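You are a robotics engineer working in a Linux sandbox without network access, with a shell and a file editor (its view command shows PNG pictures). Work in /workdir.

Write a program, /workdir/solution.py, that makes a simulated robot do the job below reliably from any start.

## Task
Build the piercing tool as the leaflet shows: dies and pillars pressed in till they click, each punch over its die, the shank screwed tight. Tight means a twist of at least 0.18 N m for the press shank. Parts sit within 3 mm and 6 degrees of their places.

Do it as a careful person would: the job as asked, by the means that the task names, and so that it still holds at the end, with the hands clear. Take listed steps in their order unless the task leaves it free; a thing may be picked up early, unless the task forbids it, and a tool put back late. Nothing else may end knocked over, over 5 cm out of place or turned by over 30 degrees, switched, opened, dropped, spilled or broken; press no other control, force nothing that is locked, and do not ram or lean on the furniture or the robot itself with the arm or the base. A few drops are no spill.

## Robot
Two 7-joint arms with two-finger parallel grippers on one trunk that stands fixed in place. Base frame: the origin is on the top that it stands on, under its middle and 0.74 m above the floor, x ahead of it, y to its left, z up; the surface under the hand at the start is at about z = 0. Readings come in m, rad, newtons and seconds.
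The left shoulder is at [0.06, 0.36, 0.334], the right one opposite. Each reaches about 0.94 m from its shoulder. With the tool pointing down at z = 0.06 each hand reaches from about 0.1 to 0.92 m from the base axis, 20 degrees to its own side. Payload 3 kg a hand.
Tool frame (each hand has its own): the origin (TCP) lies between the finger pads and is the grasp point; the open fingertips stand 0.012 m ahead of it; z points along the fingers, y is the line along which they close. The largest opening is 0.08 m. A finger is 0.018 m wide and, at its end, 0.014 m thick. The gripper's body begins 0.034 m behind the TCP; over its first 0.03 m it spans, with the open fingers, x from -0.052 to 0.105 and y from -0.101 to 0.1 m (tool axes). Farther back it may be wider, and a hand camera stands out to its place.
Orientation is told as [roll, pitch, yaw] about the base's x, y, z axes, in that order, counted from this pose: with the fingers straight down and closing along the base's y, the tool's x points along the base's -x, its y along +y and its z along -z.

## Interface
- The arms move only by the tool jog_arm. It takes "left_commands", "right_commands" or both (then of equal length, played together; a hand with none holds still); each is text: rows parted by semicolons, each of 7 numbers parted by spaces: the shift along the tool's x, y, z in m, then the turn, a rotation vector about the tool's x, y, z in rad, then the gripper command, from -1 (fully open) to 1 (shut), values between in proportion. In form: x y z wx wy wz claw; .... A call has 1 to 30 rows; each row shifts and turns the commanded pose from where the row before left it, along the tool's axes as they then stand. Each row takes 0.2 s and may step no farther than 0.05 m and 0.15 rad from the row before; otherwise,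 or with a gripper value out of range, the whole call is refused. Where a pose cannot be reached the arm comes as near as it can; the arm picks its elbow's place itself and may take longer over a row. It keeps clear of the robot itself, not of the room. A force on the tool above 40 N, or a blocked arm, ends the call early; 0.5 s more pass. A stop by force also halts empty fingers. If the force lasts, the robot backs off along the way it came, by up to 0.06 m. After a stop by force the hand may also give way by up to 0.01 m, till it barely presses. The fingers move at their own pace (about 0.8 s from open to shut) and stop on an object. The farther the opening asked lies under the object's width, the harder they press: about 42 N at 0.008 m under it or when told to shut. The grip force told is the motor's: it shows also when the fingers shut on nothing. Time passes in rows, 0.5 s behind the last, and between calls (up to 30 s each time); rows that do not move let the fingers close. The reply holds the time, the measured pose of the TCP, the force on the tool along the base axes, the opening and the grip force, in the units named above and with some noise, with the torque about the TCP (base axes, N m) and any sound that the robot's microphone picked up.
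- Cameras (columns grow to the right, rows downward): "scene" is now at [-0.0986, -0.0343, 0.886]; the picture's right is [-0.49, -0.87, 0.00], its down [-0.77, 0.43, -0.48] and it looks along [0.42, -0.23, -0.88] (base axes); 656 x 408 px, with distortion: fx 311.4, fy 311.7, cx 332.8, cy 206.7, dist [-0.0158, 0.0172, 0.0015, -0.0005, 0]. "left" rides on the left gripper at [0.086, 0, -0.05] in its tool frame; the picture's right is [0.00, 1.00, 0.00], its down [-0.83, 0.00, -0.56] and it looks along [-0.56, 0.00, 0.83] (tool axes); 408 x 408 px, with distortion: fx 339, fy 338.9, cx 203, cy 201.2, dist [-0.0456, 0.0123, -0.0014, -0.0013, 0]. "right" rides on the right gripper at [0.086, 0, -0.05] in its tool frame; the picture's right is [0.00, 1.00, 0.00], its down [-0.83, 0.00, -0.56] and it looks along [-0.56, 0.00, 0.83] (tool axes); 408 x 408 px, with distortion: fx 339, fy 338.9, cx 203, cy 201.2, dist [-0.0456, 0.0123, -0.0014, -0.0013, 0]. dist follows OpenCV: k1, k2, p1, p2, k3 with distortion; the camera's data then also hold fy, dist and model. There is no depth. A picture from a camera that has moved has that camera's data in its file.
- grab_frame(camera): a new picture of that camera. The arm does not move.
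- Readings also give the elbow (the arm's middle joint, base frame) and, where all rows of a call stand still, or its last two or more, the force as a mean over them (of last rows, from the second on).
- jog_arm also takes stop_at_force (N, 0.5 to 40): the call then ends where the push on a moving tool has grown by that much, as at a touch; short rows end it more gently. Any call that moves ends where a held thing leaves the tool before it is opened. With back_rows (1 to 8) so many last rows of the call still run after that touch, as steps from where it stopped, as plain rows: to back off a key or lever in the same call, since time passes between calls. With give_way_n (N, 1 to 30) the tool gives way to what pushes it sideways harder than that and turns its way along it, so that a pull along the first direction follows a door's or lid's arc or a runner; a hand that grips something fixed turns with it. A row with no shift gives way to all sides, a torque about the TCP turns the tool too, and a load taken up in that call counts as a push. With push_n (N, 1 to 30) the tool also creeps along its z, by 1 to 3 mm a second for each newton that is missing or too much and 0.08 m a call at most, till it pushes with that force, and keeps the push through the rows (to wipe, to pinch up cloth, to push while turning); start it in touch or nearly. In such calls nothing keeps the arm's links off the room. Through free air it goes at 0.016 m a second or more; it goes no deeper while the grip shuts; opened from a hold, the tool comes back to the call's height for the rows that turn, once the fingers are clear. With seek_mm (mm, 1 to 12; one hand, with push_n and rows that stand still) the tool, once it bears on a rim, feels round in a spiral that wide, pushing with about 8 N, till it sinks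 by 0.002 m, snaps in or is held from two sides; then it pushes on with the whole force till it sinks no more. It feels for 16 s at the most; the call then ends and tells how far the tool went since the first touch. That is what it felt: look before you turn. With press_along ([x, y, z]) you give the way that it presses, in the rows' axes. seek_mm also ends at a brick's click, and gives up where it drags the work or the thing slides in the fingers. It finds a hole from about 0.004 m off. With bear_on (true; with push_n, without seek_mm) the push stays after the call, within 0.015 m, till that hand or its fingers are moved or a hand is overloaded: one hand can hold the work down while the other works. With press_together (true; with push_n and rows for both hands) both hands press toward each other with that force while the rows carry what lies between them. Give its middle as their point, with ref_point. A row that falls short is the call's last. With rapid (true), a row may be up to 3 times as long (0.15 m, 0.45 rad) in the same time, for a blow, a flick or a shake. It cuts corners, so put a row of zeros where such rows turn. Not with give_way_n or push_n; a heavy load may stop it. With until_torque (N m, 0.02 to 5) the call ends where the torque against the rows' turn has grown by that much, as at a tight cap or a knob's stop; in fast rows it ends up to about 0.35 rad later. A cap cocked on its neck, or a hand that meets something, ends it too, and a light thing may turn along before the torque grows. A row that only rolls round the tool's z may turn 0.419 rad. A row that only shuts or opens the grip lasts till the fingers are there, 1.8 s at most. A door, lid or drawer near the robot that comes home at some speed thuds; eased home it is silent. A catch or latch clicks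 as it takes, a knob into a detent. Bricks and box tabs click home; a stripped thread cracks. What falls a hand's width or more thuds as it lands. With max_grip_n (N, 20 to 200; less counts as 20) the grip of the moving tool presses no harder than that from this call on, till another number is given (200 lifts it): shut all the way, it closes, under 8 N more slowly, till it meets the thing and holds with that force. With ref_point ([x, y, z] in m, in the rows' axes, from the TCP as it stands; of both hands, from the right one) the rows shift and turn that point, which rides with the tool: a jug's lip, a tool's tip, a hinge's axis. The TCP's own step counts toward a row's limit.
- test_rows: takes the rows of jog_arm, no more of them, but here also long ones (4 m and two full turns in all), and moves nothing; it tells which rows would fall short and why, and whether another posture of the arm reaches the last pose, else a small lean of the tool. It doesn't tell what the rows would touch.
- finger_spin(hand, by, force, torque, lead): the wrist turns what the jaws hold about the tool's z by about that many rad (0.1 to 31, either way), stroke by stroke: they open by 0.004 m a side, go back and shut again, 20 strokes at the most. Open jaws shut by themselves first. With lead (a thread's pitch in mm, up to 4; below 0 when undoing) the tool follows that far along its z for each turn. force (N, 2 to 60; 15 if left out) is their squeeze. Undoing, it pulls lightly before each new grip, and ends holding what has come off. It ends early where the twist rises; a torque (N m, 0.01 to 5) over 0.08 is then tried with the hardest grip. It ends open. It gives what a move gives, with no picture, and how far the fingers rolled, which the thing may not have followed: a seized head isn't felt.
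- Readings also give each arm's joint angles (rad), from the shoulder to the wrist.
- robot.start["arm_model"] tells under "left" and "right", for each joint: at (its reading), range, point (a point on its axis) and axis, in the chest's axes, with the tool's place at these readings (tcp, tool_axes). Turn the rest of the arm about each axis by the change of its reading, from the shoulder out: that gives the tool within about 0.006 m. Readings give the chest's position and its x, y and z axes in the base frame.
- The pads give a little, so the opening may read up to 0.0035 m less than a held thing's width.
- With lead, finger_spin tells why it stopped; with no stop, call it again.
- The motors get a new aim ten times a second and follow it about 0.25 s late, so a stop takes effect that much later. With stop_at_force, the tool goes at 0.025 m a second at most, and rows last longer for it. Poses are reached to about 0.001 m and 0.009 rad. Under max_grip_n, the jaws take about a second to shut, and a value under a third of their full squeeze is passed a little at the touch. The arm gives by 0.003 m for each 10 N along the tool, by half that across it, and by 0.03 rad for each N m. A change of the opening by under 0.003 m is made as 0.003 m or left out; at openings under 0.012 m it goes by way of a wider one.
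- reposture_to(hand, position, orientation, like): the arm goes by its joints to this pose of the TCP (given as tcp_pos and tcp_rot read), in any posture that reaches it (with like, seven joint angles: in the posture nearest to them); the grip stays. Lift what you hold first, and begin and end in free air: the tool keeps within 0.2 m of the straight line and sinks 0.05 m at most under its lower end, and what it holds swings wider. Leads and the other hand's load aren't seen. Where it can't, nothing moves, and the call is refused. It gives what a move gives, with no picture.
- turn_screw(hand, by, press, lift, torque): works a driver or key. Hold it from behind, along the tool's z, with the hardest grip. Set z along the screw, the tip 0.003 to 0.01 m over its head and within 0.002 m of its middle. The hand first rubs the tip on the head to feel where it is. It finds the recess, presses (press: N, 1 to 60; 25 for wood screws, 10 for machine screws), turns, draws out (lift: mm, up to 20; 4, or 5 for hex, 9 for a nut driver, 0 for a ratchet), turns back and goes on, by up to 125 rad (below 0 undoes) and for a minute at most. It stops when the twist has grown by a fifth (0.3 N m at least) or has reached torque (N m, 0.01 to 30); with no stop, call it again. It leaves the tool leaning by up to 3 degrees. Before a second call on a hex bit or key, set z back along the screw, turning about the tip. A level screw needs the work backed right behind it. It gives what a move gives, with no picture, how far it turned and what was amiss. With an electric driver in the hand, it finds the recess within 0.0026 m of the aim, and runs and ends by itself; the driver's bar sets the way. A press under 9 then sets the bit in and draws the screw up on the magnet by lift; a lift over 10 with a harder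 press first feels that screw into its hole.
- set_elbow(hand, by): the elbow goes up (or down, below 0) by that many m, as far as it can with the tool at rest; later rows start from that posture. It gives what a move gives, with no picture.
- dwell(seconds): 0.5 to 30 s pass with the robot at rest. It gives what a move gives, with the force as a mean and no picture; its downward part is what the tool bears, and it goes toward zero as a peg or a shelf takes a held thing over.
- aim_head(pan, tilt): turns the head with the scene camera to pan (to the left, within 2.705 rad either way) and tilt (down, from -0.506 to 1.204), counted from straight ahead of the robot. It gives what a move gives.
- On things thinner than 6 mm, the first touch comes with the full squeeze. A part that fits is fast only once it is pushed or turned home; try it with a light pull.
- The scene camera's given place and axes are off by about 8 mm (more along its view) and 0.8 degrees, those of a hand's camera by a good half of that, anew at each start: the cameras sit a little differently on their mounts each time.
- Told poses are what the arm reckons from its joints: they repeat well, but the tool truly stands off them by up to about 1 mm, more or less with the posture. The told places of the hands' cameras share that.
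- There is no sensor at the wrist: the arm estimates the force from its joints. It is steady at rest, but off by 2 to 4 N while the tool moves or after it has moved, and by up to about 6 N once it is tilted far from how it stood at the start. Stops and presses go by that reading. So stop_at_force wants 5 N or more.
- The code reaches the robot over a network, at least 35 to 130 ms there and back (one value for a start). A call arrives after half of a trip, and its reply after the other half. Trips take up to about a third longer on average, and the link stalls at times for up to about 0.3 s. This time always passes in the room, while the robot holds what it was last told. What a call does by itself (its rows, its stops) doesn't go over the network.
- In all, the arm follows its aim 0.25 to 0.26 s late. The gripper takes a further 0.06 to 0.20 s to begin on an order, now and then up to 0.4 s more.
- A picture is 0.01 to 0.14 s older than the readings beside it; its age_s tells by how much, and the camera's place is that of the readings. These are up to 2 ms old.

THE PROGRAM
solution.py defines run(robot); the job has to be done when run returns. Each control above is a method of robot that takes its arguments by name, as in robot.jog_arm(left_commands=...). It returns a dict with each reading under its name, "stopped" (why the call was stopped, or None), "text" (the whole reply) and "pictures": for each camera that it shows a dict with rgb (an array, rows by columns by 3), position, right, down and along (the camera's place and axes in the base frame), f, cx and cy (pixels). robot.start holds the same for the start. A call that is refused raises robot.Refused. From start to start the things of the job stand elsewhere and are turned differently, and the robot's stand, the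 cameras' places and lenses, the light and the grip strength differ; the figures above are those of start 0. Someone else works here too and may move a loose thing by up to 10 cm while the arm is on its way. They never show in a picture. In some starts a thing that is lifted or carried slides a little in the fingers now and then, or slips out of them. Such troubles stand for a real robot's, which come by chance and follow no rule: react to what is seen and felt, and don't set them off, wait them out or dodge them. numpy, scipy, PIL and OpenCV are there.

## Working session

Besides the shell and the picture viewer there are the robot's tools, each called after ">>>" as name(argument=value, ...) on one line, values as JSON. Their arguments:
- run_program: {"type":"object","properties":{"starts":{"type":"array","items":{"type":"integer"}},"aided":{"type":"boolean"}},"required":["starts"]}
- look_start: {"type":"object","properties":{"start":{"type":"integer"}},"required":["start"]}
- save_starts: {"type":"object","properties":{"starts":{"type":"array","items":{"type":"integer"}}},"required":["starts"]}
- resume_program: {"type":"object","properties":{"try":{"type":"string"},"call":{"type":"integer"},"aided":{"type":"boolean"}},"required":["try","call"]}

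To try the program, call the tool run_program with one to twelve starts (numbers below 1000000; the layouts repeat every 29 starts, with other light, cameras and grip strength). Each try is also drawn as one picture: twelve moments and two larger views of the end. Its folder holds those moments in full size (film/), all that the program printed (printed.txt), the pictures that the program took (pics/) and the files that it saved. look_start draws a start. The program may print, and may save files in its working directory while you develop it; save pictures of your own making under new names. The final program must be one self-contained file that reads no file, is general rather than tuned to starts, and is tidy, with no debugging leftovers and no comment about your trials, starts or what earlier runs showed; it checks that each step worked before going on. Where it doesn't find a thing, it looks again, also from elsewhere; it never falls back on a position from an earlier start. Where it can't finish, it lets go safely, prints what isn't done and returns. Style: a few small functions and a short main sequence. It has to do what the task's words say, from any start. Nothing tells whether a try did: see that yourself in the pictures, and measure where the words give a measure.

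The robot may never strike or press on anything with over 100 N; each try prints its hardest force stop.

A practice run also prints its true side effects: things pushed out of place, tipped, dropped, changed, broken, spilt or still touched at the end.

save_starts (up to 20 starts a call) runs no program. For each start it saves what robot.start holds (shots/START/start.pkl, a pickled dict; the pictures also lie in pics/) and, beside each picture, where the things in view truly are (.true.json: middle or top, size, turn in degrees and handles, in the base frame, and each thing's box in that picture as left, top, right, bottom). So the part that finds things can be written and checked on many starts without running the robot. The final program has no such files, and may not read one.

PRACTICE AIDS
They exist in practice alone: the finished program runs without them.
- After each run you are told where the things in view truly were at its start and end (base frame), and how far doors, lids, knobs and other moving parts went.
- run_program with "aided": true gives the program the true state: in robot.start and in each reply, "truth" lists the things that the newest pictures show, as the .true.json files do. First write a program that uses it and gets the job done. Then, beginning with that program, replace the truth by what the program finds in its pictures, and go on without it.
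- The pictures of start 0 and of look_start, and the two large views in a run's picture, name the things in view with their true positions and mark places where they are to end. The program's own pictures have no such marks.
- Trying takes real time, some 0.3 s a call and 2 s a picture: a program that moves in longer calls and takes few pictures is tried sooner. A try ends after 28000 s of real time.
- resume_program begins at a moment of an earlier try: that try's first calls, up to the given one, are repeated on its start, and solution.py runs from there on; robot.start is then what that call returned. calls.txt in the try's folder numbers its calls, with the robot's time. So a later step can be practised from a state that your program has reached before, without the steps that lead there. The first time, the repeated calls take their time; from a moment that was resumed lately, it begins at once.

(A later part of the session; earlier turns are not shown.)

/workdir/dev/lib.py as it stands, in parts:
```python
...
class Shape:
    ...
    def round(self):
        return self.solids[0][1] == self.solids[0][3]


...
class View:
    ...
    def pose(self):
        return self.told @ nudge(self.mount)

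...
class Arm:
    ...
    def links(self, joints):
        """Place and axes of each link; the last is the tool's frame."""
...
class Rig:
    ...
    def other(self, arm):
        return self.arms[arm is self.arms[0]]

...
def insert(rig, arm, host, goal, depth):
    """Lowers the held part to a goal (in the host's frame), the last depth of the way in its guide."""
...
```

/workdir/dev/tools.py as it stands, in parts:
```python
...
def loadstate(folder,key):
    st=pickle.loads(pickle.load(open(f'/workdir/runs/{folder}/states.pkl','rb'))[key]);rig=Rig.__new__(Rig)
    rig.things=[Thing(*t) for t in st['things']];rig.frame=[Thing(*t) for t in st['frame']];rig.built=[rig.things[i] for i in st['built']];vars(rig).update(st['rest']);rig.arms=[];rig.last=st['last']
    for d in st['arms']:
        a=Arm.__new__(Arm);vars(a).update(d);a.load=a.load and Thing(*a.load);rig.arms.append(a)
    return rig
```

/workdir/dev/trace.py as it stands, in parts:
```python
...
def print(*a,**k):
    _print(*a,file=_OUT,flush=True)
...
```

```bash
cd /workdir && cat src/40_rig.py src/50_planning.py
```

```text
# ---------------------------------------------------------------- moving the robot

TRAVEL_FLOOR = 0.10  # nothing but the leaflet and the growing tool stands higher


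class Rig:
    """The robot, the fixed frame round it, and the loose things on the top, of which some are built in."""

    def __init__(self, robot):
        self.robot, self.reply = robot, robot.start
        self.arms = [Arm(name, robot.start) for name in ("left", "right")]
        self.frame = [Thing("mast foot", np.eye(4)), Thing("mast", pose_of((-0.007, 0, 0.11), rot_y(-0.2)))]
        self.frame += [Thing("arm base", pose_of(arm.shoulder * [1, 1, 0])) for arm in self.arms]
        self.things, self.built, self.floor, self.clicks = [], [], 0.27, 0

    def other(self, arm):
        return self.arms[arm is self.arms[0]]

    def around(self, *left_out):
        return [thing for thing in self.frame + self.things if thing not in left_out]

    def call(self, control, **arguments):
        """Calls a control, takes in the readings, and tells why it was stopped."""
        try:
            self.reply = getattr(self.robot, control)(**arguments)
        except self.robot.Refused as refusal:
            raise Trouble(f"{control} was refused: {refusal}") from None
        for arm in self.arms:
            arm.read(self.reply)
        self.clicks += "snap" in str(self.reply.get("heard"))
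        return self.reply["stopped"]

    def jog(self, arm, rows, **options):
        text = ";".join(" ".join(f"{value:.5f}" for value in (*row, arm.claw)) for row in rows)
        return self.call("jog_arm", **{f"{arm.name}_commands": text}, **options)

    def grip(self, arm, opening):
        if (claw := max(1 - opening / 0.04, -1)) != arm.claw:
            arm.claw = claw
            self.jog(arm, [np.zeros(6)])

    def slide(self, arm, pose, step=0.02, **options):
        """Moves the tool straight to a pose; tells whether it got there."""
        change = inv(arm.aim) @ pose
        shift, turn = change[:3, 3], Rotation.from_matrix(change[:3, :3]).as_rotvec()
        count = int(max(norm(shift) / step, norm(turn) / 0.08)) + 1
        rows = [(*Rotation.from_rotvec(-turn * i / count).apply(shift / count), *turn / count) for i in range(count)]
        stopped = any(self.jog(arm, rows[first:first + 30], **options) for first in range(0, count, 30))
        if stopped:
            pose = arm.aim @ nudge(np.r_[shift, turn] * (inv(arm.aim) @ arm.pose)[:3, 3].dot(shift) / shift.dot(shift))
        miss = arm.pose[:3, 3] - pose[:3, 3]
        arm.aim = arm.pose if norm(miss) > 0.004 else pose_of(0.2 * miss * (not options)) @ pose
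        return not stopped and norm(miss) < 0.004

    def lift(self, arm, height):
        self.slide(arm, raised(arm.aim, max(height - arm.aim[2, 3], 0)), 0.012)

    def swing(self, arm, joints, splits=3):
        """Goes to a nearby posture by the joints or, where the robot finds that too tight, in straight bits."""
        place, axes = arm.links(joints)[-1]
        try:
            reached = not self.call("reposture_to", hand=arm.name, position=place.tolist(), like=joints.tolist(),
                                    orientation=Rotation.from_matrix(axes @ DOWN).as_euler("xyz").tolist())
            arm.aim = pose_of(place, axes) if reached else arm.pose
        except Trouble:
            if splits and abs(joints - arm.joints).max() > 0.25:
                self.swing(arm, (arm.joints + joints) / 2, splits - 1)
                return self.swing(arm, joints, splits - 1)
            reached = self.slide(arm, pose_of(place, axes), 0.005, stop_at_force=15)
        if not reached:
            raise Trouble(f"the {arm.name} arm did not get through")

    def travel(self, arm, goal):
        """Goes to a posture by a way above all loose things, with the other arm parked."""
        def room(joints):
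            tip, balls = placed(arm.tip_balls(), *arm.links(joints)[-1]), arm.balls(joints)
            hand, whole = np.concatenate([tip, balls[6]], -2), np.concatenate([tip, *balls[2:]], -2)
            return np.min([arm.room(joints, self.frame, other), gap_to_things(hand, self.around()),
                           (whole[..., 2] - whole[..., 3]).min(-1) - self.floor], axis=0)

        other = np.vstack(self.other(arm).balls(self.other(arm).joints))
        path = find_path(arm.joints, goal, room, arm.limits)
        if path is None:
            raise Trouble(f"there is no way for the {arm.name} arm")
        for a, b in zip(path, path[1:]):
            for joints in np.linspace(a, b, int((abs(b - a) / [1, 1, 1, 1, 1.5, 1.5, 3]).max()) + 2)[1:]:
                self.swing(arm, joints)

    def park(self, arm, away_from):
        goal = arm.parked(away_from)
        if abs(goal - arm.joints).max() > 0.3:
            self.travel(arm, goal)

    def go(self, arm, posture):
        """Takes the other arm out of the way, then travels."""
        other = self.other(arm)
        swept = np.concatenate(arm.balls(np.linspace(arm.joints, posture, 12))[2:], -2)
        if gap_between(swept, np.vstack(other.balls(other.joints)[2:])).min() < 0.2:
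            self.park(other, arm.links(posture)[-1][0])
        self.travel(arm, posture)

    def stance(self, arm, poses):
        """The cost and the posture, at the first of the tool poses, of best passing through them all."""
        joints = np.array([arm.postures(pose) for pose in poses])
        with np.errstate(invalid="ignore"):
            slack = arm.slack(joints).min(0)
            usable = (slack > 0.03) & (abs(np.diff(joints, axis=0)).max((0, 2), initial=0) < 1.2)
        if not usable.any():
            return np.inf, None
        joints, slack, other = joints[:, usable], slack[usable], self.other(arm)
        room = arm.room(joints, self.frame, np.vstack(other.balls(other.parked(poses[0][:3, 3])))).min(0)
        cost = 2 * lack(slack, 0.03, 0.4) + 5 * lack(room, 0.008, 0.07) + 0.1 * (joints[0][:, [2, 4]] ** 2).sum(1)
        cost += 0.08 * norm(joints[0] - arm.joints, axis=1)
        return cost.min(), joints[0, cost.argmin()]

    def look(self, arm):
        self.call("dwell", seconds=0.5)
        return View(self.robot.grab_frame(camera=arm.name)["pictures"][arm.name], arm)


def lack(value, least, ample):
    """0 for an ample value, rising to 1 at the least that will do, and endless below it."""
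    return np.where(value < least, np.inf, np.maximum((ample - value) / (ample - least), 0) ** 2)


# ---------------------------------------------------------------- choosing grips

GRIPS = {  # the width between the pads, and the TCP's height over the foot (mm)
    "large die": (24, 20), "small die": (18, 20), "pillar": (16, 84), "collar": (26, 14.5), "spring": (26, 23),
    "stripper": (40, 14), "punch plate": (50, 15), "large punch": (20, 63), "small punch": (16, 63), "shank": (25, 27)}
TURNS = np.arange(24) * np.pi / 12


@dataclass
class Reach:
    """A way to come straight down to a tool pose from a posture above it."""
    cost: float = np.inf
    tool: np.ndarray = None
    posture: np.ndarray = None


def above(tool, hang):
    """The pose over a tool pose at which something that hangs so far under the TCP can travel."""
    return raised(tool, max(0.04, TRAVEL_FLOOR + 0.025 + hang - tool[2, 3]))


def best_reach(rig, arm, options, things, opening, hang=0.015):
    """The cheapest of the options (cost, tool pose), given the room for the hand and for the camera's sight."""
    costs, tools = (np.array(column) for column in zip(*options))
    places, axes = tools[:, None, :3, 3] + np.outer([0, 0.015, 0.03], UP), tools[:, None, :3, :3]
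    sight = np.c_[np.linspace(arm.camera[:3, 3], [0.025, 0, 0.6 * hang], 8), np.zeros(8)]
    for balls, ample in ((LINK_BALLS[6], 0.012), (finger_balls(opening), 0.004)):
        costs = costs + 3 * lack(gap_to_things(placed(balls, places, axes), things).min(1), 0.001, ample)
    costs += gap_to_things(placed(sight, places, axes), things)[:, 2] < 0.008
    best = Reach()
    for i in np.argsort(costs):
        if costs[i] < best.cost - 0.1:
            cost, posture = rig.stance(arm, [above(tools[i], hang), tools[i]])
            best = min(best, Reach(costs[i] + cost, tools[i], posture), key=lambda reach: reach.cost)
    return best


def turned(pose, kind):
    """A pose, and for a round thing all those that look the same."""
    return [pose @ pose_of(axes=rot_z(turn)) for turn in (TURNS if SHAPES[kind].round else [0])]


def grips(kind):
    """Costs and poses of the tool in the thing's frame: straight ones, then slanted ones."""
    height = GRIPS[kind][1] * MM
    for slant in (0, 0.25, -0.25, 0.5, -0.5):
        for turn in [0] if SHAPES[kind].round else [0, np.pi]:
            yield 5 * abs(slant), pose_of(UP * (height + 0.006 * abs(slant)), rot_z(turn) @ rot_y(slant) @ DOWN)


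def plan_carry(rig, part, goals):
    """The cost, the arm, and its reaches for taking a part to the best of the goals (cost, pose)."""
    width, hang = np.array(GRIPS[part.kind]) * MM
    things = [thing for thing in rig.things if thing is not part]
    best = np.inf, None, None, None
    for (cost, grip), arm in product(grips(part.kind), rig.arms):
        if cost < best[0]:
            takes = [(cost, pose @ grip) for pose in turned(part.pose, part.kind)]
            take = best_reach(rig, arm, takes, things, width + 0.014, hang)
            if take.cost < best[0]:
                puts = [(extra, pose @ grip) for extra, goal in goals for pose in turned(goal, part.kind)]
                put = best_reach(rig, arm, puts, things, width + 0.008, hang)
                best = min(best, (take.cost + put.cost, arm, take, put), key=lambda plan: plan[0])
    return best
```

```bash
cd /workdir && cat src/60_looking.py src/70_handling.py src/80_job.py
```

```text
# ---------------------------------------------------------------- looking about

KIT = {"shoe": 1, "holder": 1, "large die": 1, "small die": 1, "pillar": 2, "collar": 2, "stripper": 1, "spring": 2,
       "punch plate": 1, "large punch": 1, "small punch": 1, "shank": 1}
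LOOKOUTS = [(0.33, 0.5), (0.62, 0.45), (0.55, 0.15), (0.33, 0.22), (0.12, 0.14), (0.3, -0.05)]  # the left arm's


def look_down(rig, arm, places, height=0.48):
    """Views straight down on those of the places that the arm can get over."""
    views = []
    for x, y in places:
        poses = [pose_of((x, y, height), rot_z(turn) @ DOWN) @ inv(arm.camera) for turn in TURNS[::2]]
        cost, posture = min((rig.stance(arm, [pose]) for pose in poses), key=lambda stance: stance[0])
        if cost < np.inf:
            with suppress(Trouble):
                rig.go(arm, posture)
                views.append(rig.look(arm))
    return views


def look_everywhere(rig, offset=(0, 0)):
    return [view for arm in rig.arms
            for view in look_down(rig, arm, (LOOKOUTS + np.array(offset)) * [1, np.sign(arm.shoulder[1])])]


def missing(rig):
    known = [thing.kind for thing in rig.things] + [arm.load.kind for arm in rig.arms if arm.load]
    return [kind for kind, count in KIT.items() if known.count(kind) < count]


def take_stock(rig, views):
    """Adds those of the missing things that the views show."""
    for thing in find(views, [kind for kind in missing(rig) if kind != "pillar"], rig.around()):
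        if thing.kind in missing(rig):
            rig.things.append(thing)
    for holder in (thing for thing in rig.things if thing.kind == "holder"):
        for x, _ in holder.shape.holes[:2]:
            pillar = Thing("pillar", holder.pose @ pose_of((x * MM, 0, 0.005)))
            vacant = all(norm(thing.place - pillar.place) > 0.01 for thing in rig.things)
            if vacant and "pillar" in missing(rig) and support(views, pillar, rig.around()) > 0.2:
                rig.things.append(pillar)


def survey(rig):
    """Raises both hands, then finds the leaflet, the cameras' errors and the kit."""
    for arm in rig.arms:
        rig.lift(arm, 0.4)
    for arm in sorted(rig.arms, key=lambda arm: -abs(arm.pose[1, 3])):
        rig.park(arm, np.array([0.4, 0, 0]))
    views = look_everywhere(rig)
    rig.frame += find_leaflet(views)
    calibrate(views, find(views, ["shoe", "punch plate", "holder"], rig.frame), rig.frame)
    take_stock(rig, views)
    if missing(rig):
        take_stock(rig, views + look_everywhere(rig, (0.06, 0.07)))
    rig.floor, rig.built = TRAVEL_FLOOR, [thing for thing in rig.things if thing.kind == "shoe"]


def search(rig, kind, near, arm):
    """Looks for a lost thing, first round a place and then everywhere."""
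    rounds = [partial(look_down, rig, each, near[:2] + np.array(offsets), 0.4)
              for offsets in ([(0, 0)], [(0.1, 0), (-0.05, 0.1), (-0.05, -0.1)]) for each in (arm, rig.other(arm))]
    views = []
    for look in rounds + [partial(look_everywhere, rig)]:
        if kind in missing(rig):
            views += look()
            take_stock(rig, views)


def tune_camera(rig, arm):
    """Finds a camera's place on its hand closely, by turning the hand over a plate."""
    def spin(plate):
        cost, postures, other = -0.3 * (plate.kind == "shoe"), [], rig.other(arm)
        for height, rolls in ((0.24, (1.3, -0.8, -2.9)), (0.15, (-2.9, -0.8, 1.3))):
            stances = [rig.stance(arm, [pose_of(plate.place * [1, 1, 0] + UP * height, rot_z(turn) @ DOWN)])
                       for turn in TURNS[::6]]
            extra, posture = min(stances, key=lambda stance: stance[0])
            if extra == np.inf:
                return np.inf, plate, []
            cost, postures = cost + extra, postures + [np.r_[posture[:6], roll] for roll in rolls]
        room = arm.room(np.array(postures), rig.frame, np.vstack(other.balls(other.parked(plate.place))))
        return cost + lack(room.min(), 0.02, 0.06), plate, postures

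    cost, plate, postures = min((spin(thing) for thing in rig.things if thing not in rig.built[1:]
                                 and not thing.shape.round), key=lambda choice: choice[0])
    views = []
    for posture in postures if cost < np.inf else []:
        with suppress(Trouble):
            rig.go(arm, posture)
            views.append(rig.look(arm))
    if len(views) > 2:
        calibrate(views, [plate], rig.around())
        arm.tuned = True


# ---------------------------------------------------------------- handling parts

STIFFNESS = 3300  # the arm's, in N/m along the tool; twice that across it
SEEN = 0.25  # the support at which a thing counts as being there


def recheck(rig, arm, thing, play=0.005):
    """Brings a loose thing's place up to date; if it has gone, it is searched for."""
    body = Body([thing], [play, play, 0, 0, 0, 0 if thing.shape.round else 8 * play])
    if spot(rig.look(arm), body, rig.around()) < SEEN:
        rig.things.remove(thing)
        rig.lift(arm, 0.16)
        search(rig, thing.kind, thing.place, arm)
        raise Trouble(f"the {thing.kind} is not where it was")


def take(rig, arm, part, reach):
    """Grips a part and lifts it."""
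    (width, hang), grip = np.array(GRIPS[part.kind]) * MM, inv(part.pose) @ reach.tool
    rig.grip(arm, width + 0.014)
    rig.go(arm, reach.posture)
    hover = arm.aim[2, 3]
    recheck(rig, arm, part)
    rig.slide(arm, raised(part.pose @ grip, part.shape.height - hang + 0.024), 0.012)
    recheck(rig, arm, part, 0.002)
    if rig.slide(arm, part.pose @ grip, 0.005, stop_at_force=10):
        rig.grip(arm, 0)
    if abs(arm.opening - width) > 0.004:
        rig.grip(arm, width + 0.014)
        rig.lift(arm, hover)
        raise Trouble(f"the fingers missed the {part.kind}")
    rig.things.remove(part)
    arm.load = Thing(part.kind, inv(arm.pose) @ part.pose)
    arm.load.pose[1, 3] = 0
    rig.slide(arm, raised(arm.aim, 0.024), 0.005)
    rig.lift(arm, hover)
    check_hold(rig, arm)


def check_hold(rig, arm):
    if arm.opening < 0.004:
        kind, arm.load = arm.load.kind, None
        rig.grip(arm, 0.08)
        search(rig, kind, arm.pose[:3, 3], arm)
        raise Trouble(f"the {kind} slipped out")


def see_load(arm, view):
    """The held part as the view shows it: as it was gripped, unless it has plainly slid, or turned about the pads."""
    def fitted(slide, turn):
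        part = Thing(arm.load.kind, view.tool @ arm.load.pose)
        play = [slide, 0.0003, slide, 0.004, turn, 0.01 * (not part.shape.round)]
        return spot(view, Body([part], play, view.tool)), part

    (seen, part), slid = fitted(0.0004, 0.006), max(fitted(0.003, 0.08), fitted(0.008, 0.4), key=lambda fit: fit[0])
    if slid[0] > seen + 0.1:
        seen, part = slid
        arm.load.pose = inv(view.tool) @ part.pose
    if seen < SEEN:
        raise Trouble(f"the {part.kind} can't be made out in the fingers")
    return part


def see_host(rig, view, host, hiding, play):
    """The pose, as this view tells it, of the shoe or the plate that takes a part."""
    body = Body(rig.built if host.kind == "shoe" else [host], [play, play, 0.0005, 0, 0, 6 * play])
    if spot(view, body, rig.around() + hiding) < SEEN:
        body.move(np.zeros(6))
        raise Trouble(f"the {host.kind} is not where it was")
    pose = host.pose
    body.move(body.shift * [1, 1, 0, 0, 0, 1])
    return pose


def line_up(rig, arm, host, goal, height):
    """Brings the held part by eye to a height over a goal (in the host's frame); returns the tool's pose for the goal."""
    for _ in range(4):
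        check_hold(rig, arm)
        view = rig.look(arm)
        part = see_load(arm, view)
        tool = see_host(rig, view, host, [part], 0.004) @ goal @ inv(part.pose) @ view.tool
        if abs(raised(tool, height) - view.tool).max() < 0.01 and norm((tool - view.tool)[:2, 3]) < 0.002:
            break
        rig.slide(arm, raised(tool, height), 0.005, stop_at_force=10)
    return tool


def lower(rig, arm, tool):
    """Lowers the tool to a pose; tells how far over it the tool stays.

    A part that catches is twisted to and fro under a light push, which lets it slip down a chamfer.
    """
    last, tare = np.inf, arm.force
    while (left := arm.pose[2, 3] - tool[2, 3]) < last - 0.0003 and left > 0.0015:
        last = left
        if not rig.slide(arm, tool, 0.001, stop_at_force=8):
            place, axes = arm.aim[:3, 3] - UP * 0.002, arm.aim[:3, :3]
            for twist in np.array([1, -1, 0]) * (0.1 if arm.load.shape.round else 0.01):
                rig.slide(arm, pose_of(place, rot_z(twist) @ axes), stop_at_force=20)
            led = pose_of((arm.force - tare) * [1, 1, 0] / STIFFNESS / 2)
            rig.slide(arm, led @ arm.aim, stop_at_force=20)
            tool = led @ tool
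    return left


def insert(rig, arm, host, goal, depth):
    """Lowers the held part to a goal (in the host's frame), the last depth of the way in its guide."""
    for aside in np.array([(0, 0), (0, 0), (1, 0), (-1, 0), (2, 0), (-2, 0), (0, 1.2), (0, -1.2)]) * MM:
        tool = line_up(rig, arm, host, goal, depth + 0.018)
        tool = pose_of(tool[:3, :2] @ aside) @ tool
        rig.slide(arm, raised(tool, depth + 0.003), 0.004, stop_at_force=10)
        if lower(rig, arm, tool) < max(depth - 0.006, 0.002):
            return
        rig.slide(arm, raised(arm.aim, tool[2, 3] + depth + 0.018 - arm.aim[2, 3]), 0.003)
    raise Trouble(f"the {arm.load.kind} won't go in")


def let_go(rig, arm):
    """Opens the fingers a little and raises the hand; returns the part."""
    part = Thing(arm.load.kind, arm.pose @ arm.load.pose)
    rig.grip(arm, GRIPS[part.kind][0] * MM + 0.008)
    arm.load = None
    rig.things.append(part)
    rig.slide(arm, raised(arm.aim, 0.02), 0.005)
    rig.lift(arm, max(0.145, arm.aim[2, 3] + 0.02))
    return part


def plan_touch(rig, part, point):
    """The arm and the reach for setting the shut fingertips on a point of a part's top."""
    options = [(8 * abs(slant), pose_of(point, rot_z(turn) @ rot_y(slant) @ DOWN)
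                @ pose_of((0.006 * np.sign(slant), 0, -0.012)))
               for turn in TURNS for slant in (0, 0.25, -0.25, 0.5, -0.5)]
    things = [thing for thing in rig.things if thing is not part]
    arm, reach = min(((arm, best_reach(rig, arm, options, things, 0)) for arm in rig.arms),
                     key=lambda each: each[1].cost + 5 * norm(each[0].pose[:3, 3] - point))
    if reach.posture is None:
        raise Trouble(f"no hand reaches the top of the {part.kind}")
    return arm, reach


def press_home(rig, part, most):
    """Presses straight down on a part with the shut fingertips, step by step harder, till it clicks."""
    arm, reach = plan_touch(rig, part, apply(part.pose, UP * part.shape.height))
    rig.grip(arm, 0)
    rig.go(arm, reach.posture)
    hover, clicks = arm.aim[2, 3], rig.clicks
    rig.slide(arm, raised(reach.tool, 0.014), 0.012)
    tare = arm.force
    if not rig.slide(arm, raised(reach.tool, -0.003), 0.001, stop_at_force=6):
        for force in (10, 18, 26, 33, 36, most):
            shift = (arm.force - tare - UP * force) / STIFFNESS * [0.8, 0.8, 1]
            if rig.jog(arm, [np.r_[shift @ arm.aim[:3, :3], 0, 0, 0]]) or rig.clicks > clicks:
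                break
    arm.aim = arm.pose
    rig.lift(arm, hover)
    if rig.clicks == clicks:
        raise Trouble(f"the {part.kind} did not click")


def screw_tight(rig, arm):
    for _ in range(4):
        rig.call("finger_spin", hand=arm.name, by=20, force=25, torque=0.25, lead=1.25)
        print(rig.reply["text"][-700:])
    arm.aim, arm.claw = arm.pose, 0


# ---------------------------------------------------------------- the job

@dataclass
class Step:
    """A part, its place along the shoe, and its foot's height as it meets its guide, is let go, and is home (mm)."""
    kind: str
    x: float
    mouth: float
    release: float
    seat: float
    fixing: str = ""


STEPS = [Step("large die", -16, 20, 14, 9, "press"), Step("small die", 16, 20, 14, 9, "press"),
         Step("pillar", -52, 20, 7, 4, "press"), Step("pillar", 52, 20, 7, 4, "press"),
         Step("collar", -52, 98, 53, 20), Step("collar", 52, 98, 53, 20),
         Step("stripper", 0, 98, 40, 32),
         Step("spring", -52, 98, 44, 42), Step("spring", 52, 98, 44, 42),
         Step("punch plate", 0, 98, 71, 70),
         Step("large punch", -16, 86, 37, 34), Step("small punch", 16, 86, 37, 34),
         Step("shank", 0, 106, 104, 96, "screw")]


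def fit(rig, step):
    """Fetches the step's part and builds it in."""
    host = [thing for thing in rig.built if thing.kind in ("shoe", "punch plate")][-1]
    def at(height):
        return host.pose @ pose_of((step.x * MM, 0, height * MM - host.place[2]))

    goals = [(0.04 * extra, at(step.release + extra)) for extra in range(0, 1 if step.fixing else 21, 5)]
    parts = [thing for thing in rig.things if thing.kind == step.kind and thing not in rig.built]
    if not parts:
        raise Trouble(f"no {step.kind} is to be seen")
    cost, arm, fetch, put, part = min(((*plan_carry(rig, part, goals), part) for part in parts), key=lambda plan: plan[0])
    if arm is None:
        raise Trouble(f"no hand can bring the {step.kind} to its place")
    if not arm.tuned:
        tune_camera(rig, arm)
    goal = put.tool @ inv(fetch.tool) @ part.pose
    within = inv(host.pose) @ goal
    take(rig, arm, part, fetch)
    rig.go(arm, put.posture)
    if step.fixing == "screw":
        tool = line_up(rig, arm, host, within, 0.02)
        rig.slide(arm, raised(tool, 0.005), 0.004)
        lower(rig, arm, raised(tool, -0.01))
        rig.look(arm)
        screw_tight(rig, arm)
    else:
        insert(rig, arm, host, within, step.mouth * MM - goal[2, 3])
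    part = let_go(rig, arm)
    part.pose = at(step.seat)
    if step.fixing == "press":
        press_home(rig, part, 60)
    else:
        body = Body([part], [0.0005, 0.0005, 0.005, 0, 0, 0])
        print("seated", spot(rig.look(arm), body, rig.around()), body.shift)
        part.pose = at(step.seat)
    rig.built.append(part)


def run(robot):
    rig = Rig(robot)
    survey(rig)
    for step in STEPS:
        for attempt in range(3):
            try:
                fit(rig, step)
                break
            except Trouble as trouble:
                print(trouble)
                if any(arm.load for arm in rig.arms) or attempt == 2:
                    return
```

```bash
cd /workdir; cat dev/trace.py dev/tools.py dev/plan_all.py dev/ed.py dev/tr.sh dev/fake.py dev/build.sh; ls runs runs/013_start1
```

```text
# ---- development trace (not part of the final program)
import pickle as _pickle, time as _time, re as _re, traceback as _tb
np.set_printoptions(suppress=True,linewidth=200)
_LOG=[];_RIG=[]
_OUT=open('trace.txt','w');_print=print
def print(*a,**k):
    _print(*a,file=_OUT,flush=True)
def _wrap(owner,name,after=None,before=None):
    f=owner[name] if isinstance(owner,dict) else getattr(owner,name)
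    def g(*a,**k):
        if before: before(*a,**k)
        r=f(*a,**k)
        if after: after(r,*a,**k)
        return r
    if isinstance(owner,dict): owner[name]=g
    else: setattr(owner,name,g)
_N=[0]
def _call(r,rig,control,**k):
    _N[0]+=1;rep=rig.reply
    if control=='dwell' and not rep.get('heard'): return
    arm=rig.arms[k.get('hand','left' if 'left_commands' in k else 'right')=='right']
    extra={q:v for q,v in rep.items() if not any(q.startswith(p) for p in('left','right','chest','head','text','time','truth','pictures','stops so','stopped in')) and v is not None}
    if 'stopped' in extra: extra['stopped']=_re.sub(r'; the commanded pose.*','',extra['stopped']).replace('the force on the tool changed by as much as was asked','force')
    if control=='reposture_to' and abs(arm.joints-k['like']).max()>.15: extra['OFF']=(arm.joints.round(2).tolist(),np.round(k['like'],2).tolist())
    foot=' foot %s'%((arm.pose@arm.load.pose)[:3,3]*1e3).round(1) if arm.load else ''
    print('    #%d %s %s t%.0f'%(_N[0],control[:3],arm.name[0],rep['time']),(arm.pose[:3,3]*1e3).round(1),'F',arm.force,'w%.1f'%(arm.opening*1e3)+foot,'sl%.2f'%arm.slack(arm.joints),extra or '')
_wrap(Rig,'call',_call)
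def _look(rig,arm):
    rig.call('dwell',seconds=.5);r=rig.robot.grab_frame(camera=arm.name);_N[0]+=1;v=View(r['pictures'][arm.name],arm);v.n=len(_LOG);p=dict(r['pictures'][arm.name])
    p['rgb']=cv2.imencode('.png',np.asarray(p['rgb'],np.uint8))[1]
    _LOG.append(dict(call=_N[0],h=arm.name,pic=p,tool=arm.pose.copy(),camera=arm.camera,opening=arm.opening,mount=arm.mount.copy(),truth=r.get('truth'),things=[(t.kind,t.pose.copy()) for t in rig.things],frame=[(t.kind,t.pose.copy()) for t in rig.frame],built=[rig.things.index(t) for t in rig.built if t in rig.things],load=arm.load and (arm.load.kind,arm.load.pose.copy()),spots=[]))
    return v
Rig.look=_look
def _spot(r,view,body,others=()):
    if _Q[0]: return
    print('   spot v%d'%view.n,body.things[0].kind,'%.2f'%r,(body.shift*1e3).round(1));_LOG[view.n]['spots']+=[(t.kind,t.pose.copy()) for t in body.things]
_Q=[0];_G=globals()
_wrap(_G,'spot',_spot)
def _cal(r,views,things,others):
    _Q[0]=0;print('  cal',[t.kind for t in things],{id(v.mount):(v.mount*1e3).round(1) for v in views}.values(),np.round([support([v],things[0]) for v in views],2))
_wrap(_G,'calibrate',_cal,lambda *a:_Q.__setitem__(0,1))
_wrap(_G,'find',lambda r,*a:print('  find',[(t.kind,round(float(getattr(t,'score',0)),2),(t.place*1e3).round().tolist(),round(float(np.degrees(np.arccos(np.clip(t.pose[2,2],-1,1)))))) for t in r]))
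_wrap(_G,'take_stock',lambda r,rig,v:print('  missing',missing(rig)))
_wrap(_G,'fit',None,lambda rig,step,*a:print('==',step.kind,step.x,'call',_N[0],'cpu%.0f'%_time.process_time()))
_wrap(_G,'take',None,lambda rig,arm,part,reach:print('  take',arm.name,part.kind,(part.place*1e3).round(1),'slant %.2f'%np.arccos(min(1,-reach.tool[2,2])),'cost %.1f'%reach.cost))
def _state(rig):
    return dict(arms=[{**vars(a),'load':a.load and (a.load.kind,a.load.pose)} for a in rig.arms],things=[(t.kind,t.pose) for t in rig.things],frame=[(t.kind,t.pose) for t in rig.frame],built=[rig.things.index(t) for t in rig.built if t in rig.things],rest={k:v for k,v in vars(rig).items() if k not in('arms','things','frame','built','robot','reply')},last=_LAST[:])
_STATES={};_LAST=[]
def _keep(key): _STATES[key]=_pickle.dumps(_state(_RIG[0]))
_wrap(Rig,'call',None,lambda rig,control,**k:_LAST.__setitem__(slice(None),[control,k]))
_wrap(Rig,'travel',None,lambda rig,arm,goal:setattr(rig,'dbg_goal',(arm.name,goal)))
_wrap(_G,'fit',None,lambda rig,*a:_N[0] in _STATES or _keep(_N[0]))
_wrap(Rig,'__init__',lambda r,rig,robot:_RIG.append(rig))
_init=Trouble.__init__
Trouble.__init__=lambda s,*a:(print('!! #%d'%_N[0],*a),_keep('T%d'%_N[0]),_init(s,*a))[2]
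def _restore(rig,st):
    rig.things=[Thing(*t) for t in st['things']];rig.frame=[Thing(*t) for t in st['frame']];rig.built=[rig.things[i] for i in st['built']];vars(rig).update(st['rest']);rig.arms=[]
    for d in st['arms']:
        a=Arm.__new__(Arm);vars(a).update(d);a.load=a.load and Thing(*a.load);rig.arms.append(a)
def _resume(folder,call):
    st=_pickle.loads(_pickle.load(open(f'/workdir/runs/{folder}/states.pkl','rb'))[call]);_N[0]=int(str(call).strip('T'))
    def init(rig,robot):
        rig.robot,rig.reply=robot,robot.start;_restore(rig,st);_RIG.append(rig)
    Rig.__init__=init;_G['survey']=lambda rig:None;del STEPS[:len(st['built'])-1]
_run=run
def run(robot):
    try: _run(robot)
    except Exception: print(_tb.format_exc());raise
    finally: _pickle.dump(_LOG,open('log.pkl','wb'));_pickle.dump(_STATES,open('states.pkl','wb'));print('end cpu%.0f'%_time.process_time());_OUT.close()
import sys,pickle,json,glob,time; sys.path[:0]=['/workdir/dev','/workdir/tmp']
from lib import *
import lib
N={'die shoe':'shoe','black stripper plate':'stripper','blue die spring':'spring','orange punch plate':'punch plate','stripper collar':'collar','pillar and punch holder':'holder','guide pillar':'pillar','large die button':'large die','small die button':'small die','large piercing punch':'large punch','small piercing punch':'small punch','press shank':'shank'}
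def overlay(v,things,scale=3,others=None):
    im=cv2.resize(v.rgb if hasattr(v,'rgb') else v.image.astype(np.uint8),None,fx=scale,fy=scale,interpolation=cv2.INTER_CUBIC)
    for t in things:
        p,_=edges(t,v.eye,things if others is None else others)
        if len(p):
            for u in v.project(apply(t.pose,p)):
                if np.abs(u).max()<2000: cv2.circle(im,tuple(np.round(((u+.5)*scale-.5)*4).astype(int)),4,(255,0,255),-1,cv2.LINE_AA,2)
    return im
def crop(v,im,c,w,scale=3):
    u=((v.project(np.array(c))+.5)*scale).astype(int);im=cv2.copyMakeBorder(im,w,w,w,w,0);u=np.clip(u,0,int(408*scale))
    return im[u[1]:u[1]+2*w,u[0]:u[0]+2*w]
def save(name,ims,cols):
    ims=list(ims)
    while len(ims)%cols: ims.append(ims[0]*0)
    cv2.imwrite(name,np.vstack([np.hstack(ims[i:i+cols]) for i in range(0,len(ims),cols)])[...,::-1])
def true_things(truth):
    out=[]
    for t in truth:
        P=pose_of(t['centre'][:2]+[t['foot_top_z'][0]],rot_z(np.radians(t['yaw'])))
        if t['name'] in N and t['tilt']<5: out.append(Thing(N[t['name']],P))
    return out

class Stub:
    def __init__(s,**k): s.__dict__.update(k)
OFFSET=np.array([0,-.0423,-.0908])
def mkview(pic,tool,opening,mount):
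    v=View(pic,Stub(mount=mount,pose=tool,opening=opening,camera=inv(pose_of(-OFFSET))));v.rgb=pic['rgb'];return v
def survey(s):
    d=pickle.load(open(f'/workdir/runs/007_start{s}/survey.pkl','rb'));M={'left':np.zeros(6),'right':np.zeros(6)};V=[]
    for w in d['views']:
        h,r=w['h'],w['read']
        V.append(mkview(w['pic'],pose_of(r[h+'_tcp_pos'],Rotation.from_euler('xyz',r[h+'_tcp_rot']).as_matrix()@DOWN),r[h+'_gripper_width'],M[h]))
    return V,M,d['truth']
FRAME=[Thing("mast foot", np.eye(4)), Thing("mast", pose_of((-0.007, 0, 0.11), rot_y(-0.2)))]+[Thing('arm base',pose_of((.06,y,0))) for y in(.36,-.36)]
KINDS=[k for k in list(SHAPES)[:12] if k!='pillar']
def loadlog(d):
    L=pickle.load(open(f'/workdir/runs/{d}/log.pkl','rb'))
    for e in L:
        p=dict(e['pic']);p['rgb']=cv2.imdecode(p['rgb'],1)
        v=View(p,Stub(mount=e['mount'].copy(),pose=e['tool'],opening=e['opening'],camera=e['camera']));v.rgb=p['rgb'];e['v']=v
        e['T']=[Thing(*t) for t in e['things']];e['S']=[Thing(*t) for t in e['spots']];e['F']=[Thing(*t) for t in e['frame']]
    return L
def show(d,ids,out,cols=3,w=200,scale=3,centre=None):
    L=loadlog(d);ims=[]
    for i in ids:
        e=L[i];v=e['v'];im=overlay(v,e['S'] or e['T'],scale)
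        im=crop(v,im,apply(e['tool'],[0,0,.015]) if centre is None else centre,w,scale) if w else im
        ims.append(cv2.putText(np.ascontiguousarray(im),str(i),(3,16),0,.6,(255,255,0),2))
    save(out,ims,cols)
np.set_printoptions(suppress=True,linewidth=200,precision=4)
def loadstate(folder,key):
    st=pickle.loads(pickle.load(open(f'/workdir/runs/{folder}/states.pkl','rb'))[key]);rig=Rig.__new__(Rig)
    rig.things=[Thing(*t) for t in st['things']];rig.frame=[Thing(*t) for t in st['frame']];rig.built=[rig.things[i] for i in st['built']];vars(rig).update(st['rest']);rig.arms=[];rig.last=st['last']
    for d in st['arms']:
        a=Arm.__new__(Arm);vars(a).update(d);a.load=a.load and Thing(*a.load);rig.arms.append(a)
    return rig
from fake import *
from plot import truth
import os
os.chdir('/workdir')
ST=(('large die',-16,14,9,0),('small die',16,14,9,0),('pillar',-52,6,4,0),('pillar',52,6,4,0),('collar',-52,53,20,20),('collar',52,53,20,20),('stripper',0,40,32,30),('spring',-52,44,42,20),('spring',52,44,42,20),('punch plate',0,71,70,10),('large punch',-16,37,34,20),('small punch',16,37,34,20),('shank',0,96,96,0))
def world(s):
    rig=Rig(Fake(s));tr=truth(s);rig.things=true_things(tr);rig.floor=TRAVEL_FLOOR
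    t=[t for t in tr if 'piercing tool' in t['name']][0];P=pose_of(t['centre'][:2]+[0],rot_z(np.radians(t['yaw'])))@pose_of((0,-.022,0))
    rig.frame+=[Thing('leaflet',P@nudge([0,0,.133,1.06,0,0])),Thing('far side',P@pose_of((0,.69,0)))]
    for a in rig.arms: a.joints=a.parked(np.array([.4,0,0]))
    return rig
if __name__=='__main__':
  for s in map(int,sys.argv[1:]):
    rig=world(s);t0=time.time();shoe=[t for t in rig.things if t.kind=='shoe']
    if not shoe: print(s,'no shoe');continue
    shoe=shoe[0];done=[];out=[]
    for kind,x,rel,seat,spare in ST:
        part=[t for t in rig.things if t.kind==kind and t not in done]
        if not part: out.append('-');p=Thing(kind,shoe.pose@pose_of((x*MM,0,seat*MM)));rig.things.append(p);done.append(p);continue
        part=part[0]
        goals=[(e*.04,shoe.pose@pose_of((x*MM,0,(rel+e)*MM))) for e in np.arange(0,spare+1,5)]
        c,arm,a,b=plan_carry(rig,part,goals)
        out.append('XXX' if arm is None else '%s%.0f%s'%(arm.name[0],c,{0:'',1:'/',2:'//'}[round(np.arccos(min(1,-a.tool[2,2]))/.25)]))
        part.pose=shoe.pose@pose_of((x*MM,0,seat*MM));done.append(part)
    v=[best_reach(rig,a,[(0,shoe.pose@pose_of(UP*.123,rot_z(t)@DOWN)) for t in TURNS],[],.03).cost for a in rig.arms]
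    print('%2d'%s,*['%-6s'%o for o in out],'vert',np.round(v,1),'%.0fs'%(time.time()-t0),flush=True)
def sub(f,*pairs):
    f='/workdir/src/'+f if '/' not in f else f;s=open(f).read()
    for a,b in zip(pairs[::2],pairs[1::2]):
        assert s.count(a)==1,(f,s.count(a),a)
        s=s.replace(a,b)
    open(f,'w').write(s)
def put(f,name,text):
    "replace a top-level function/class or a method (name with 4 leading spaces)"
    import re
    f='/workdir/src/'+f;s=open(f).read();ind=name[:len(name)-len(name.lstrip())]
    m=re.search(r'^%s(def|class) %s\b.*?(?=^%s[^\s]|^[^\s]|\Z)'%(ind,name.strip(),ind),s,re.S|re.M);assert m,name
    body=m.group(0);tail=body[len(body.rstrip('\n')):]
    s=s[:m.start()]+(text.strip('\n')+tail if text.strip() else '')+s[m.end():];open(f,'w').write(s)
#!/bin/sh
# brief trace: tr.sh run [from-pattern]
grep -E "^==|^!!|take|stopped|heard|OFF|seated|Error|missing \[.+\]|spot" /workdir/runs/$1/trace.txt | awk -v p="${2:-.}" '$0~p{f=1} f' | sed -e 's/  */ /g' -e "s/stopped in row [0-9]* ([a-z]* hand): //" -e 's/ -\?0\. / 0 /g' -e 's/ -\?0\. / 0 /g' | cut -c1-150
from tools import *
class Fake:
    class Refused(Exception): pass
    def __init__(s,n):
        s.start=pickle.load(open(f'/workdir/shots/{n}/start.pkl','rb'));s.st=dict(s.start);s.n=0
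    def reposture_to(s,hand,position,orientation,like):
        s.st.update({hand+'_tcp_pos':position,hand+'_tcp_rot':orientation,hand+'_joint angles':like});s.n+=1;return s.st
    def dwell(s,seconds): return s.st
    def grab_frame(s,camera): return s.start
#!/bin/sh
cd /workdir; cat src/*.py > dev/lib.py; cat dev/lib.py "$@" > solution.py; python3 -c "import ast;ast.parse(open('solution.py').read())"
runs:
004_start0
006_start0
007_start0
007_start13
007_start16
007_start2
007_start47
007_start7
008_start9
009_start9
010_start1
010_start17
010_start8
011_start1
011_start17
011_start8
012_start17
013_start1
013_start17
013_start8

runs/013_start1:
calls.txt
film
film.png
log.pkl
pics
printed.txt
solution.py
states.pkl
trace.txt
```

View /workdir/start0/pics/000_scene.png

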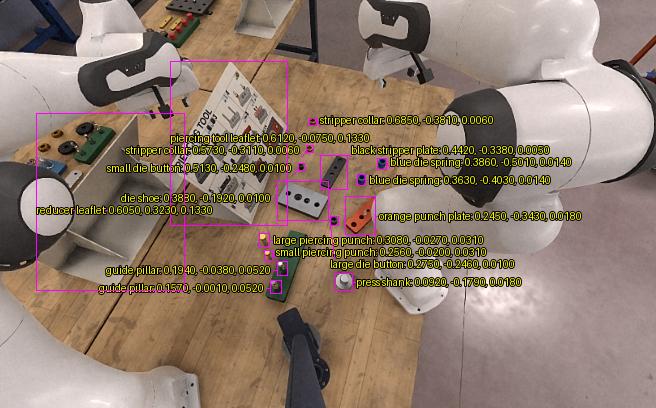

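```bash
cd /workdir && grep -E "^==|^!!" runs/013_start8/trace.txt; tail -30 runs/013_start8/trace.txt | cut -c1-200; tail -5 runs/013_start8/calls.txt | cut -c1-200; echo; tail -22 runs/013_start17/trace.txt | cut -c1-260
```

```text
== large die -16 call 49 cpu41
== small die 16 call 105 cpu51
!! #134 reposture_to was refused: it found no way there; nothing moved
!! #135 reposture_to was refused: it found no way there; nothing moved
!! #136 reposture_to was refused: it found no way there; nothing moved
!! #136 reposture_to was refused: it found no way there; nothing moved
!! #137 reposture_to was refused: it found no way there; nothing moved
== pillar -52 call 169 cpu58
== pillar 52 call 202 cpu63
== collar -52 call 237 cpu69
== collar 52 call 266 cpu73
== stripper 0 call 298 cpu81
!! #314 the stripper is not where it was
== stripper 0 call 314 cpu83
== spring -52 call 343 cpu88
== spring 52 call 367 cpu91
== punch plate 0 call 391 cpu94
!! #407 the shoe is not where it was
   spot v62 shoe 0.42 [ 0.2 -0.2 -0.3  0.  -0.   0.5]
    #384 jog l t711 [ 364.5 -201.3  124. ] F [-0.4 -2.7  1. ] w24.8 foot [ 364.3 -201.2  100.7] sl1.16 
    #385 jog l t718 [ 364.8 -200.9   94.6] F [ 0.7 -0.9  0.7] w24.8 foot [ 364.6 -200.8   71.3] sl1.13 
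    #386 jog l t722 [ 364.7 -201.5   75.7] F [ 1.3 -0.5  0.2] w24.8 foot [ 364.5 -201.4   52.4] sl1.10 
    #387 jog l t724 [ 364.7 -201.4   75.8] F [ 1.2 -0.7  0.6] w33.8 foot [ 364.5 -201.3   52.5] sl1.10 
    #388 jog l t725 [ 364.3 -201.4   96.1] F [ 0.6 -1.8  0.2] w33.8 sl1.14 
    #389 jog l t726 [ 364.6 -201.3  144.1] F [ 0.3 -1.7 -0.3] w33.8 sl1.16 
   spot v63 spring 0.50 [ 0.2  0.2 -0.4  0.   0.   0. ]
seated 0.4970909111163915 [ 0.00016487  0.00022522 -0.00041946  0.          0.          0.        ]
== punch plate 0 call 391 cpu94
  take left punch plate [ 512.3 -276.7    0. ] slant 0.00 cost 0.2
    #392 jog l t729 [ 364.8 -201.3  144.1] F [ 0.  -1.5 -0.1] w63.8 sl1.16 
    #393 rep l t731 [ 335.2 -264.9  163.9] F [ 0.2 -0.9  0.9] w63.8 sl1.06 
    #394 rep l t733 [ 512.7 -276.4  140.3] F [ 0.2 -0.8  0.5] w63.8 sl0.47 
   spot v64 punch plate 0.62 [-0.7  0.3  0.   0.   0.   7.3]
    #397 jog l t737 [ 514.1 -276.8   61. ] F [ 0.7 -1.   1. ] w63.8 sl0.42 
   spot v65 punch plate 0.58 [-0.2 -0.3  0.   0.   0.  -0.6]
    #400 jog l t741 [ 513.6 -276.7   15.3] F [-0.2 -1.1  0. ] w63.8 sl0.34 
    #401 jog l t743 [ 513.5 -276.6   15.3] F [-0.9 -0.3  1.1] w49.9 sl0.35 
    #402 jog l t745 [ 513.1 -276.7   39.4] F [ 0.9 -1.  -3.6] w49.9 foot [ 513.  -276.8   24.1] sl0.40 
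    #403 jog l t747 [ 513.1 -276.9  140.9] F [ 0.2 -0.9 -3.1] w49.9 foot [ 513.  -277.   125.6] sl0.46 
    #404 rep l t749 [ 568.7 -200.9  175.8] F [ 0.8 -0.8 -2.6] w49.9 foot [ 569.6 -200.5  160.5] sl0.54 
    #405 rep l t752 [ 406.3 -170.   139.9] F [ 0.3 -0.9 -1.2] w49.9 foot [ 406.2 -170.1  124.6] sl0.49 
   spot v66 punch plate 0.55 [-0.1  0.1  0.4  1.1  3.1 -0.6]
   spot v66 punch plate 0.55 [-0.1  0.1  0.4  1.1  4.2 -0.7]
   spot v66 punch plate 0.55 [-0.1  0.1  0.4  1.3  4.4 -0.6]
   spot v66 shoe 0.19 [-0.3  0.2 -0.2  0.   0.   4.1]
!! #407 the shoe is not where it was
the shoe is not where it was
end cpu98
403 747.1 s jog_arm
404 749.3 s reposture_to
405 751.9 s reposture_to
406 753.0 s dwell
407 753.1 s grab_frame

  take left stripper [ 209.6 -316.5    0. ] slant 0.00 cost 1.9
!! #297 reposture_to was refused: it found no way there; nothing moved
    #298 jog l t552 [ 209.8 -316.8  138.3] F [ 1.1  0.3 -0.4] w54.0 sl1.00 
   spot v50 stripper 0.45 [-0.2 -0.1  0.   0.   0.   0.5]
    #301 jog l t555 [ 209.6 -316.7  109.6] F [0.9 0.6 1.2] w54.0 sl0.96 
   spot v51 stripper 0.40 [0.2 0.2 0.  0.  0.  2.2]
    #304 jog l t558 [ 209.7 -316.7  108.3] F [1.1 0.3 1.1] w54.0 sl0.96 
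    #305 jog l t559 [ 210.5 -316.2  138.9] F [ 0.2 -0.6 -0.7] w54.0 sl1.01 
!! #305 the fingers missed the stripper
the fingers missed the stripper
== stripper 0 call 305 cpu71
  take left stripper [ 209.6 -316.6    0. ] slant 0.00 cost 1.9
!! #305 reposture_to was refused: it found no way there; nothing moved
    #306 jog l t560 [ 210.1 -316.3  138.7] F [ 0.4 -0.6 -0.6] w54.0 sl1.01 
   spot v52 stripper 0.44 [-0.3 -0.   0.  -0.   0.  -2.2]
    #309 jog l t564 [ 209.4 -316.7  106.6] F [-0.1  1.4  1.5] w54.0 sl0.95 
   spot v53 stripper 0.42 [ 0.1 -0.3  0.   0.   0.   2.3]
    #312 jog l t566 [ 209.4 -316.6  106.6] F [-0.2  1.4  1.5] w54.0 sl0.95 
    #313 jog l t568 [ 208.9 -316.4  138.7] F [0.7 0.9 0.1] w54.0 sl1.01 
!! #313 the fingers missed the stripper
the fingers missed the stripper
end cpu73
```

```bash
cd /workdir && cat > tmp/p1.py <<'E'
import sys;sys.path.insert(0,'/workdir/dev')
from tools import *
rig=loadstate('013_start1','T371');name,goal=rig.dbg_goal;arm=rig.arms[name=='right']
print(arm.joints,goal,rig.other(arm).joints)
print([(t.kind,t.place,np.arctan2(t.pose[1,0],t.pose[0,0])) for t in rig.frame])
for j in np.linspace(arm.joints,goal,8): print([ (l[0]*1e3).round() for l in arm.links(j)[3:]])
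E
python3 tmp/p1.py
```

```text
[-1.901 -0.096 -0.052  1.693 -0.005  1.546  0.   ] [-0.2905  0.2406  1.3848  2.6011 -0.4691  0.5444 -1.5477] [-1.983 -0.103 -0.077  1.702 -0.009  1.538  0.003]
[('mast foot', array([0., 0., 0.]), np.float64(0.0)), ('mast', array([-0.007,  0.   ,  0.11 ]), np.float64(0.0)), ('arm base', array([0.0599, 0.3599, 0.    ]), np.float64(0.0)), ('arm base', array([ 0.0599, -0.3601,  0.    ]), np.float64(0.0)), ('leaflet', array([ 0.52  , -0.0309,  0.133 ]), np.float64(-2.3198662853929912)), ('far side', array([ 1.0253, -0.5008,  0.    ]), np.float64(-2.3198662853929912))]
[array([  39., -408.,  657.]), array([-105., -766.,  729.]), array([-105., -766.,  729.]), array([-138., -847.,  522.])]
[array([  66., -427.,  654.]), array([  87., -820.,  656.]), array([  87., -820.,  656.]), array([  76., -901.,  447.])]
[array([  99., -433.,  650.]), array([ 280., -775.,  584.]), array([ 280., -775.,  584.]), array([ 294., -851.,  372.])]
[array([ 131., -424.,  646.]), array([ 428., -645.,  515.]), array([ 428., -645.,  515.]), array([ 469., -706.,  303.])]
[array([ 157., -402.,  643.]), array([ 497., -463.,  455.]), array([ 497., -463.,  455.]), array([ 559., -495.,  241.])]
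[array([ 173., -372.,  640.]), array([ 475., -277.,  407.]), array([ 475., -277.,  407.]), array([ 542., -267.,  193.])]
[array([ 177., -339.,  638.]), array([ 373., -129.,  371.]), array([ 373., -129.,  371.]), array([424., -74., 159.])]
[array([ 169., -308.,  637.]), array([226., -50., 347.]), array([226., -50., 347.]), array([232.,  38., 140.])]
```

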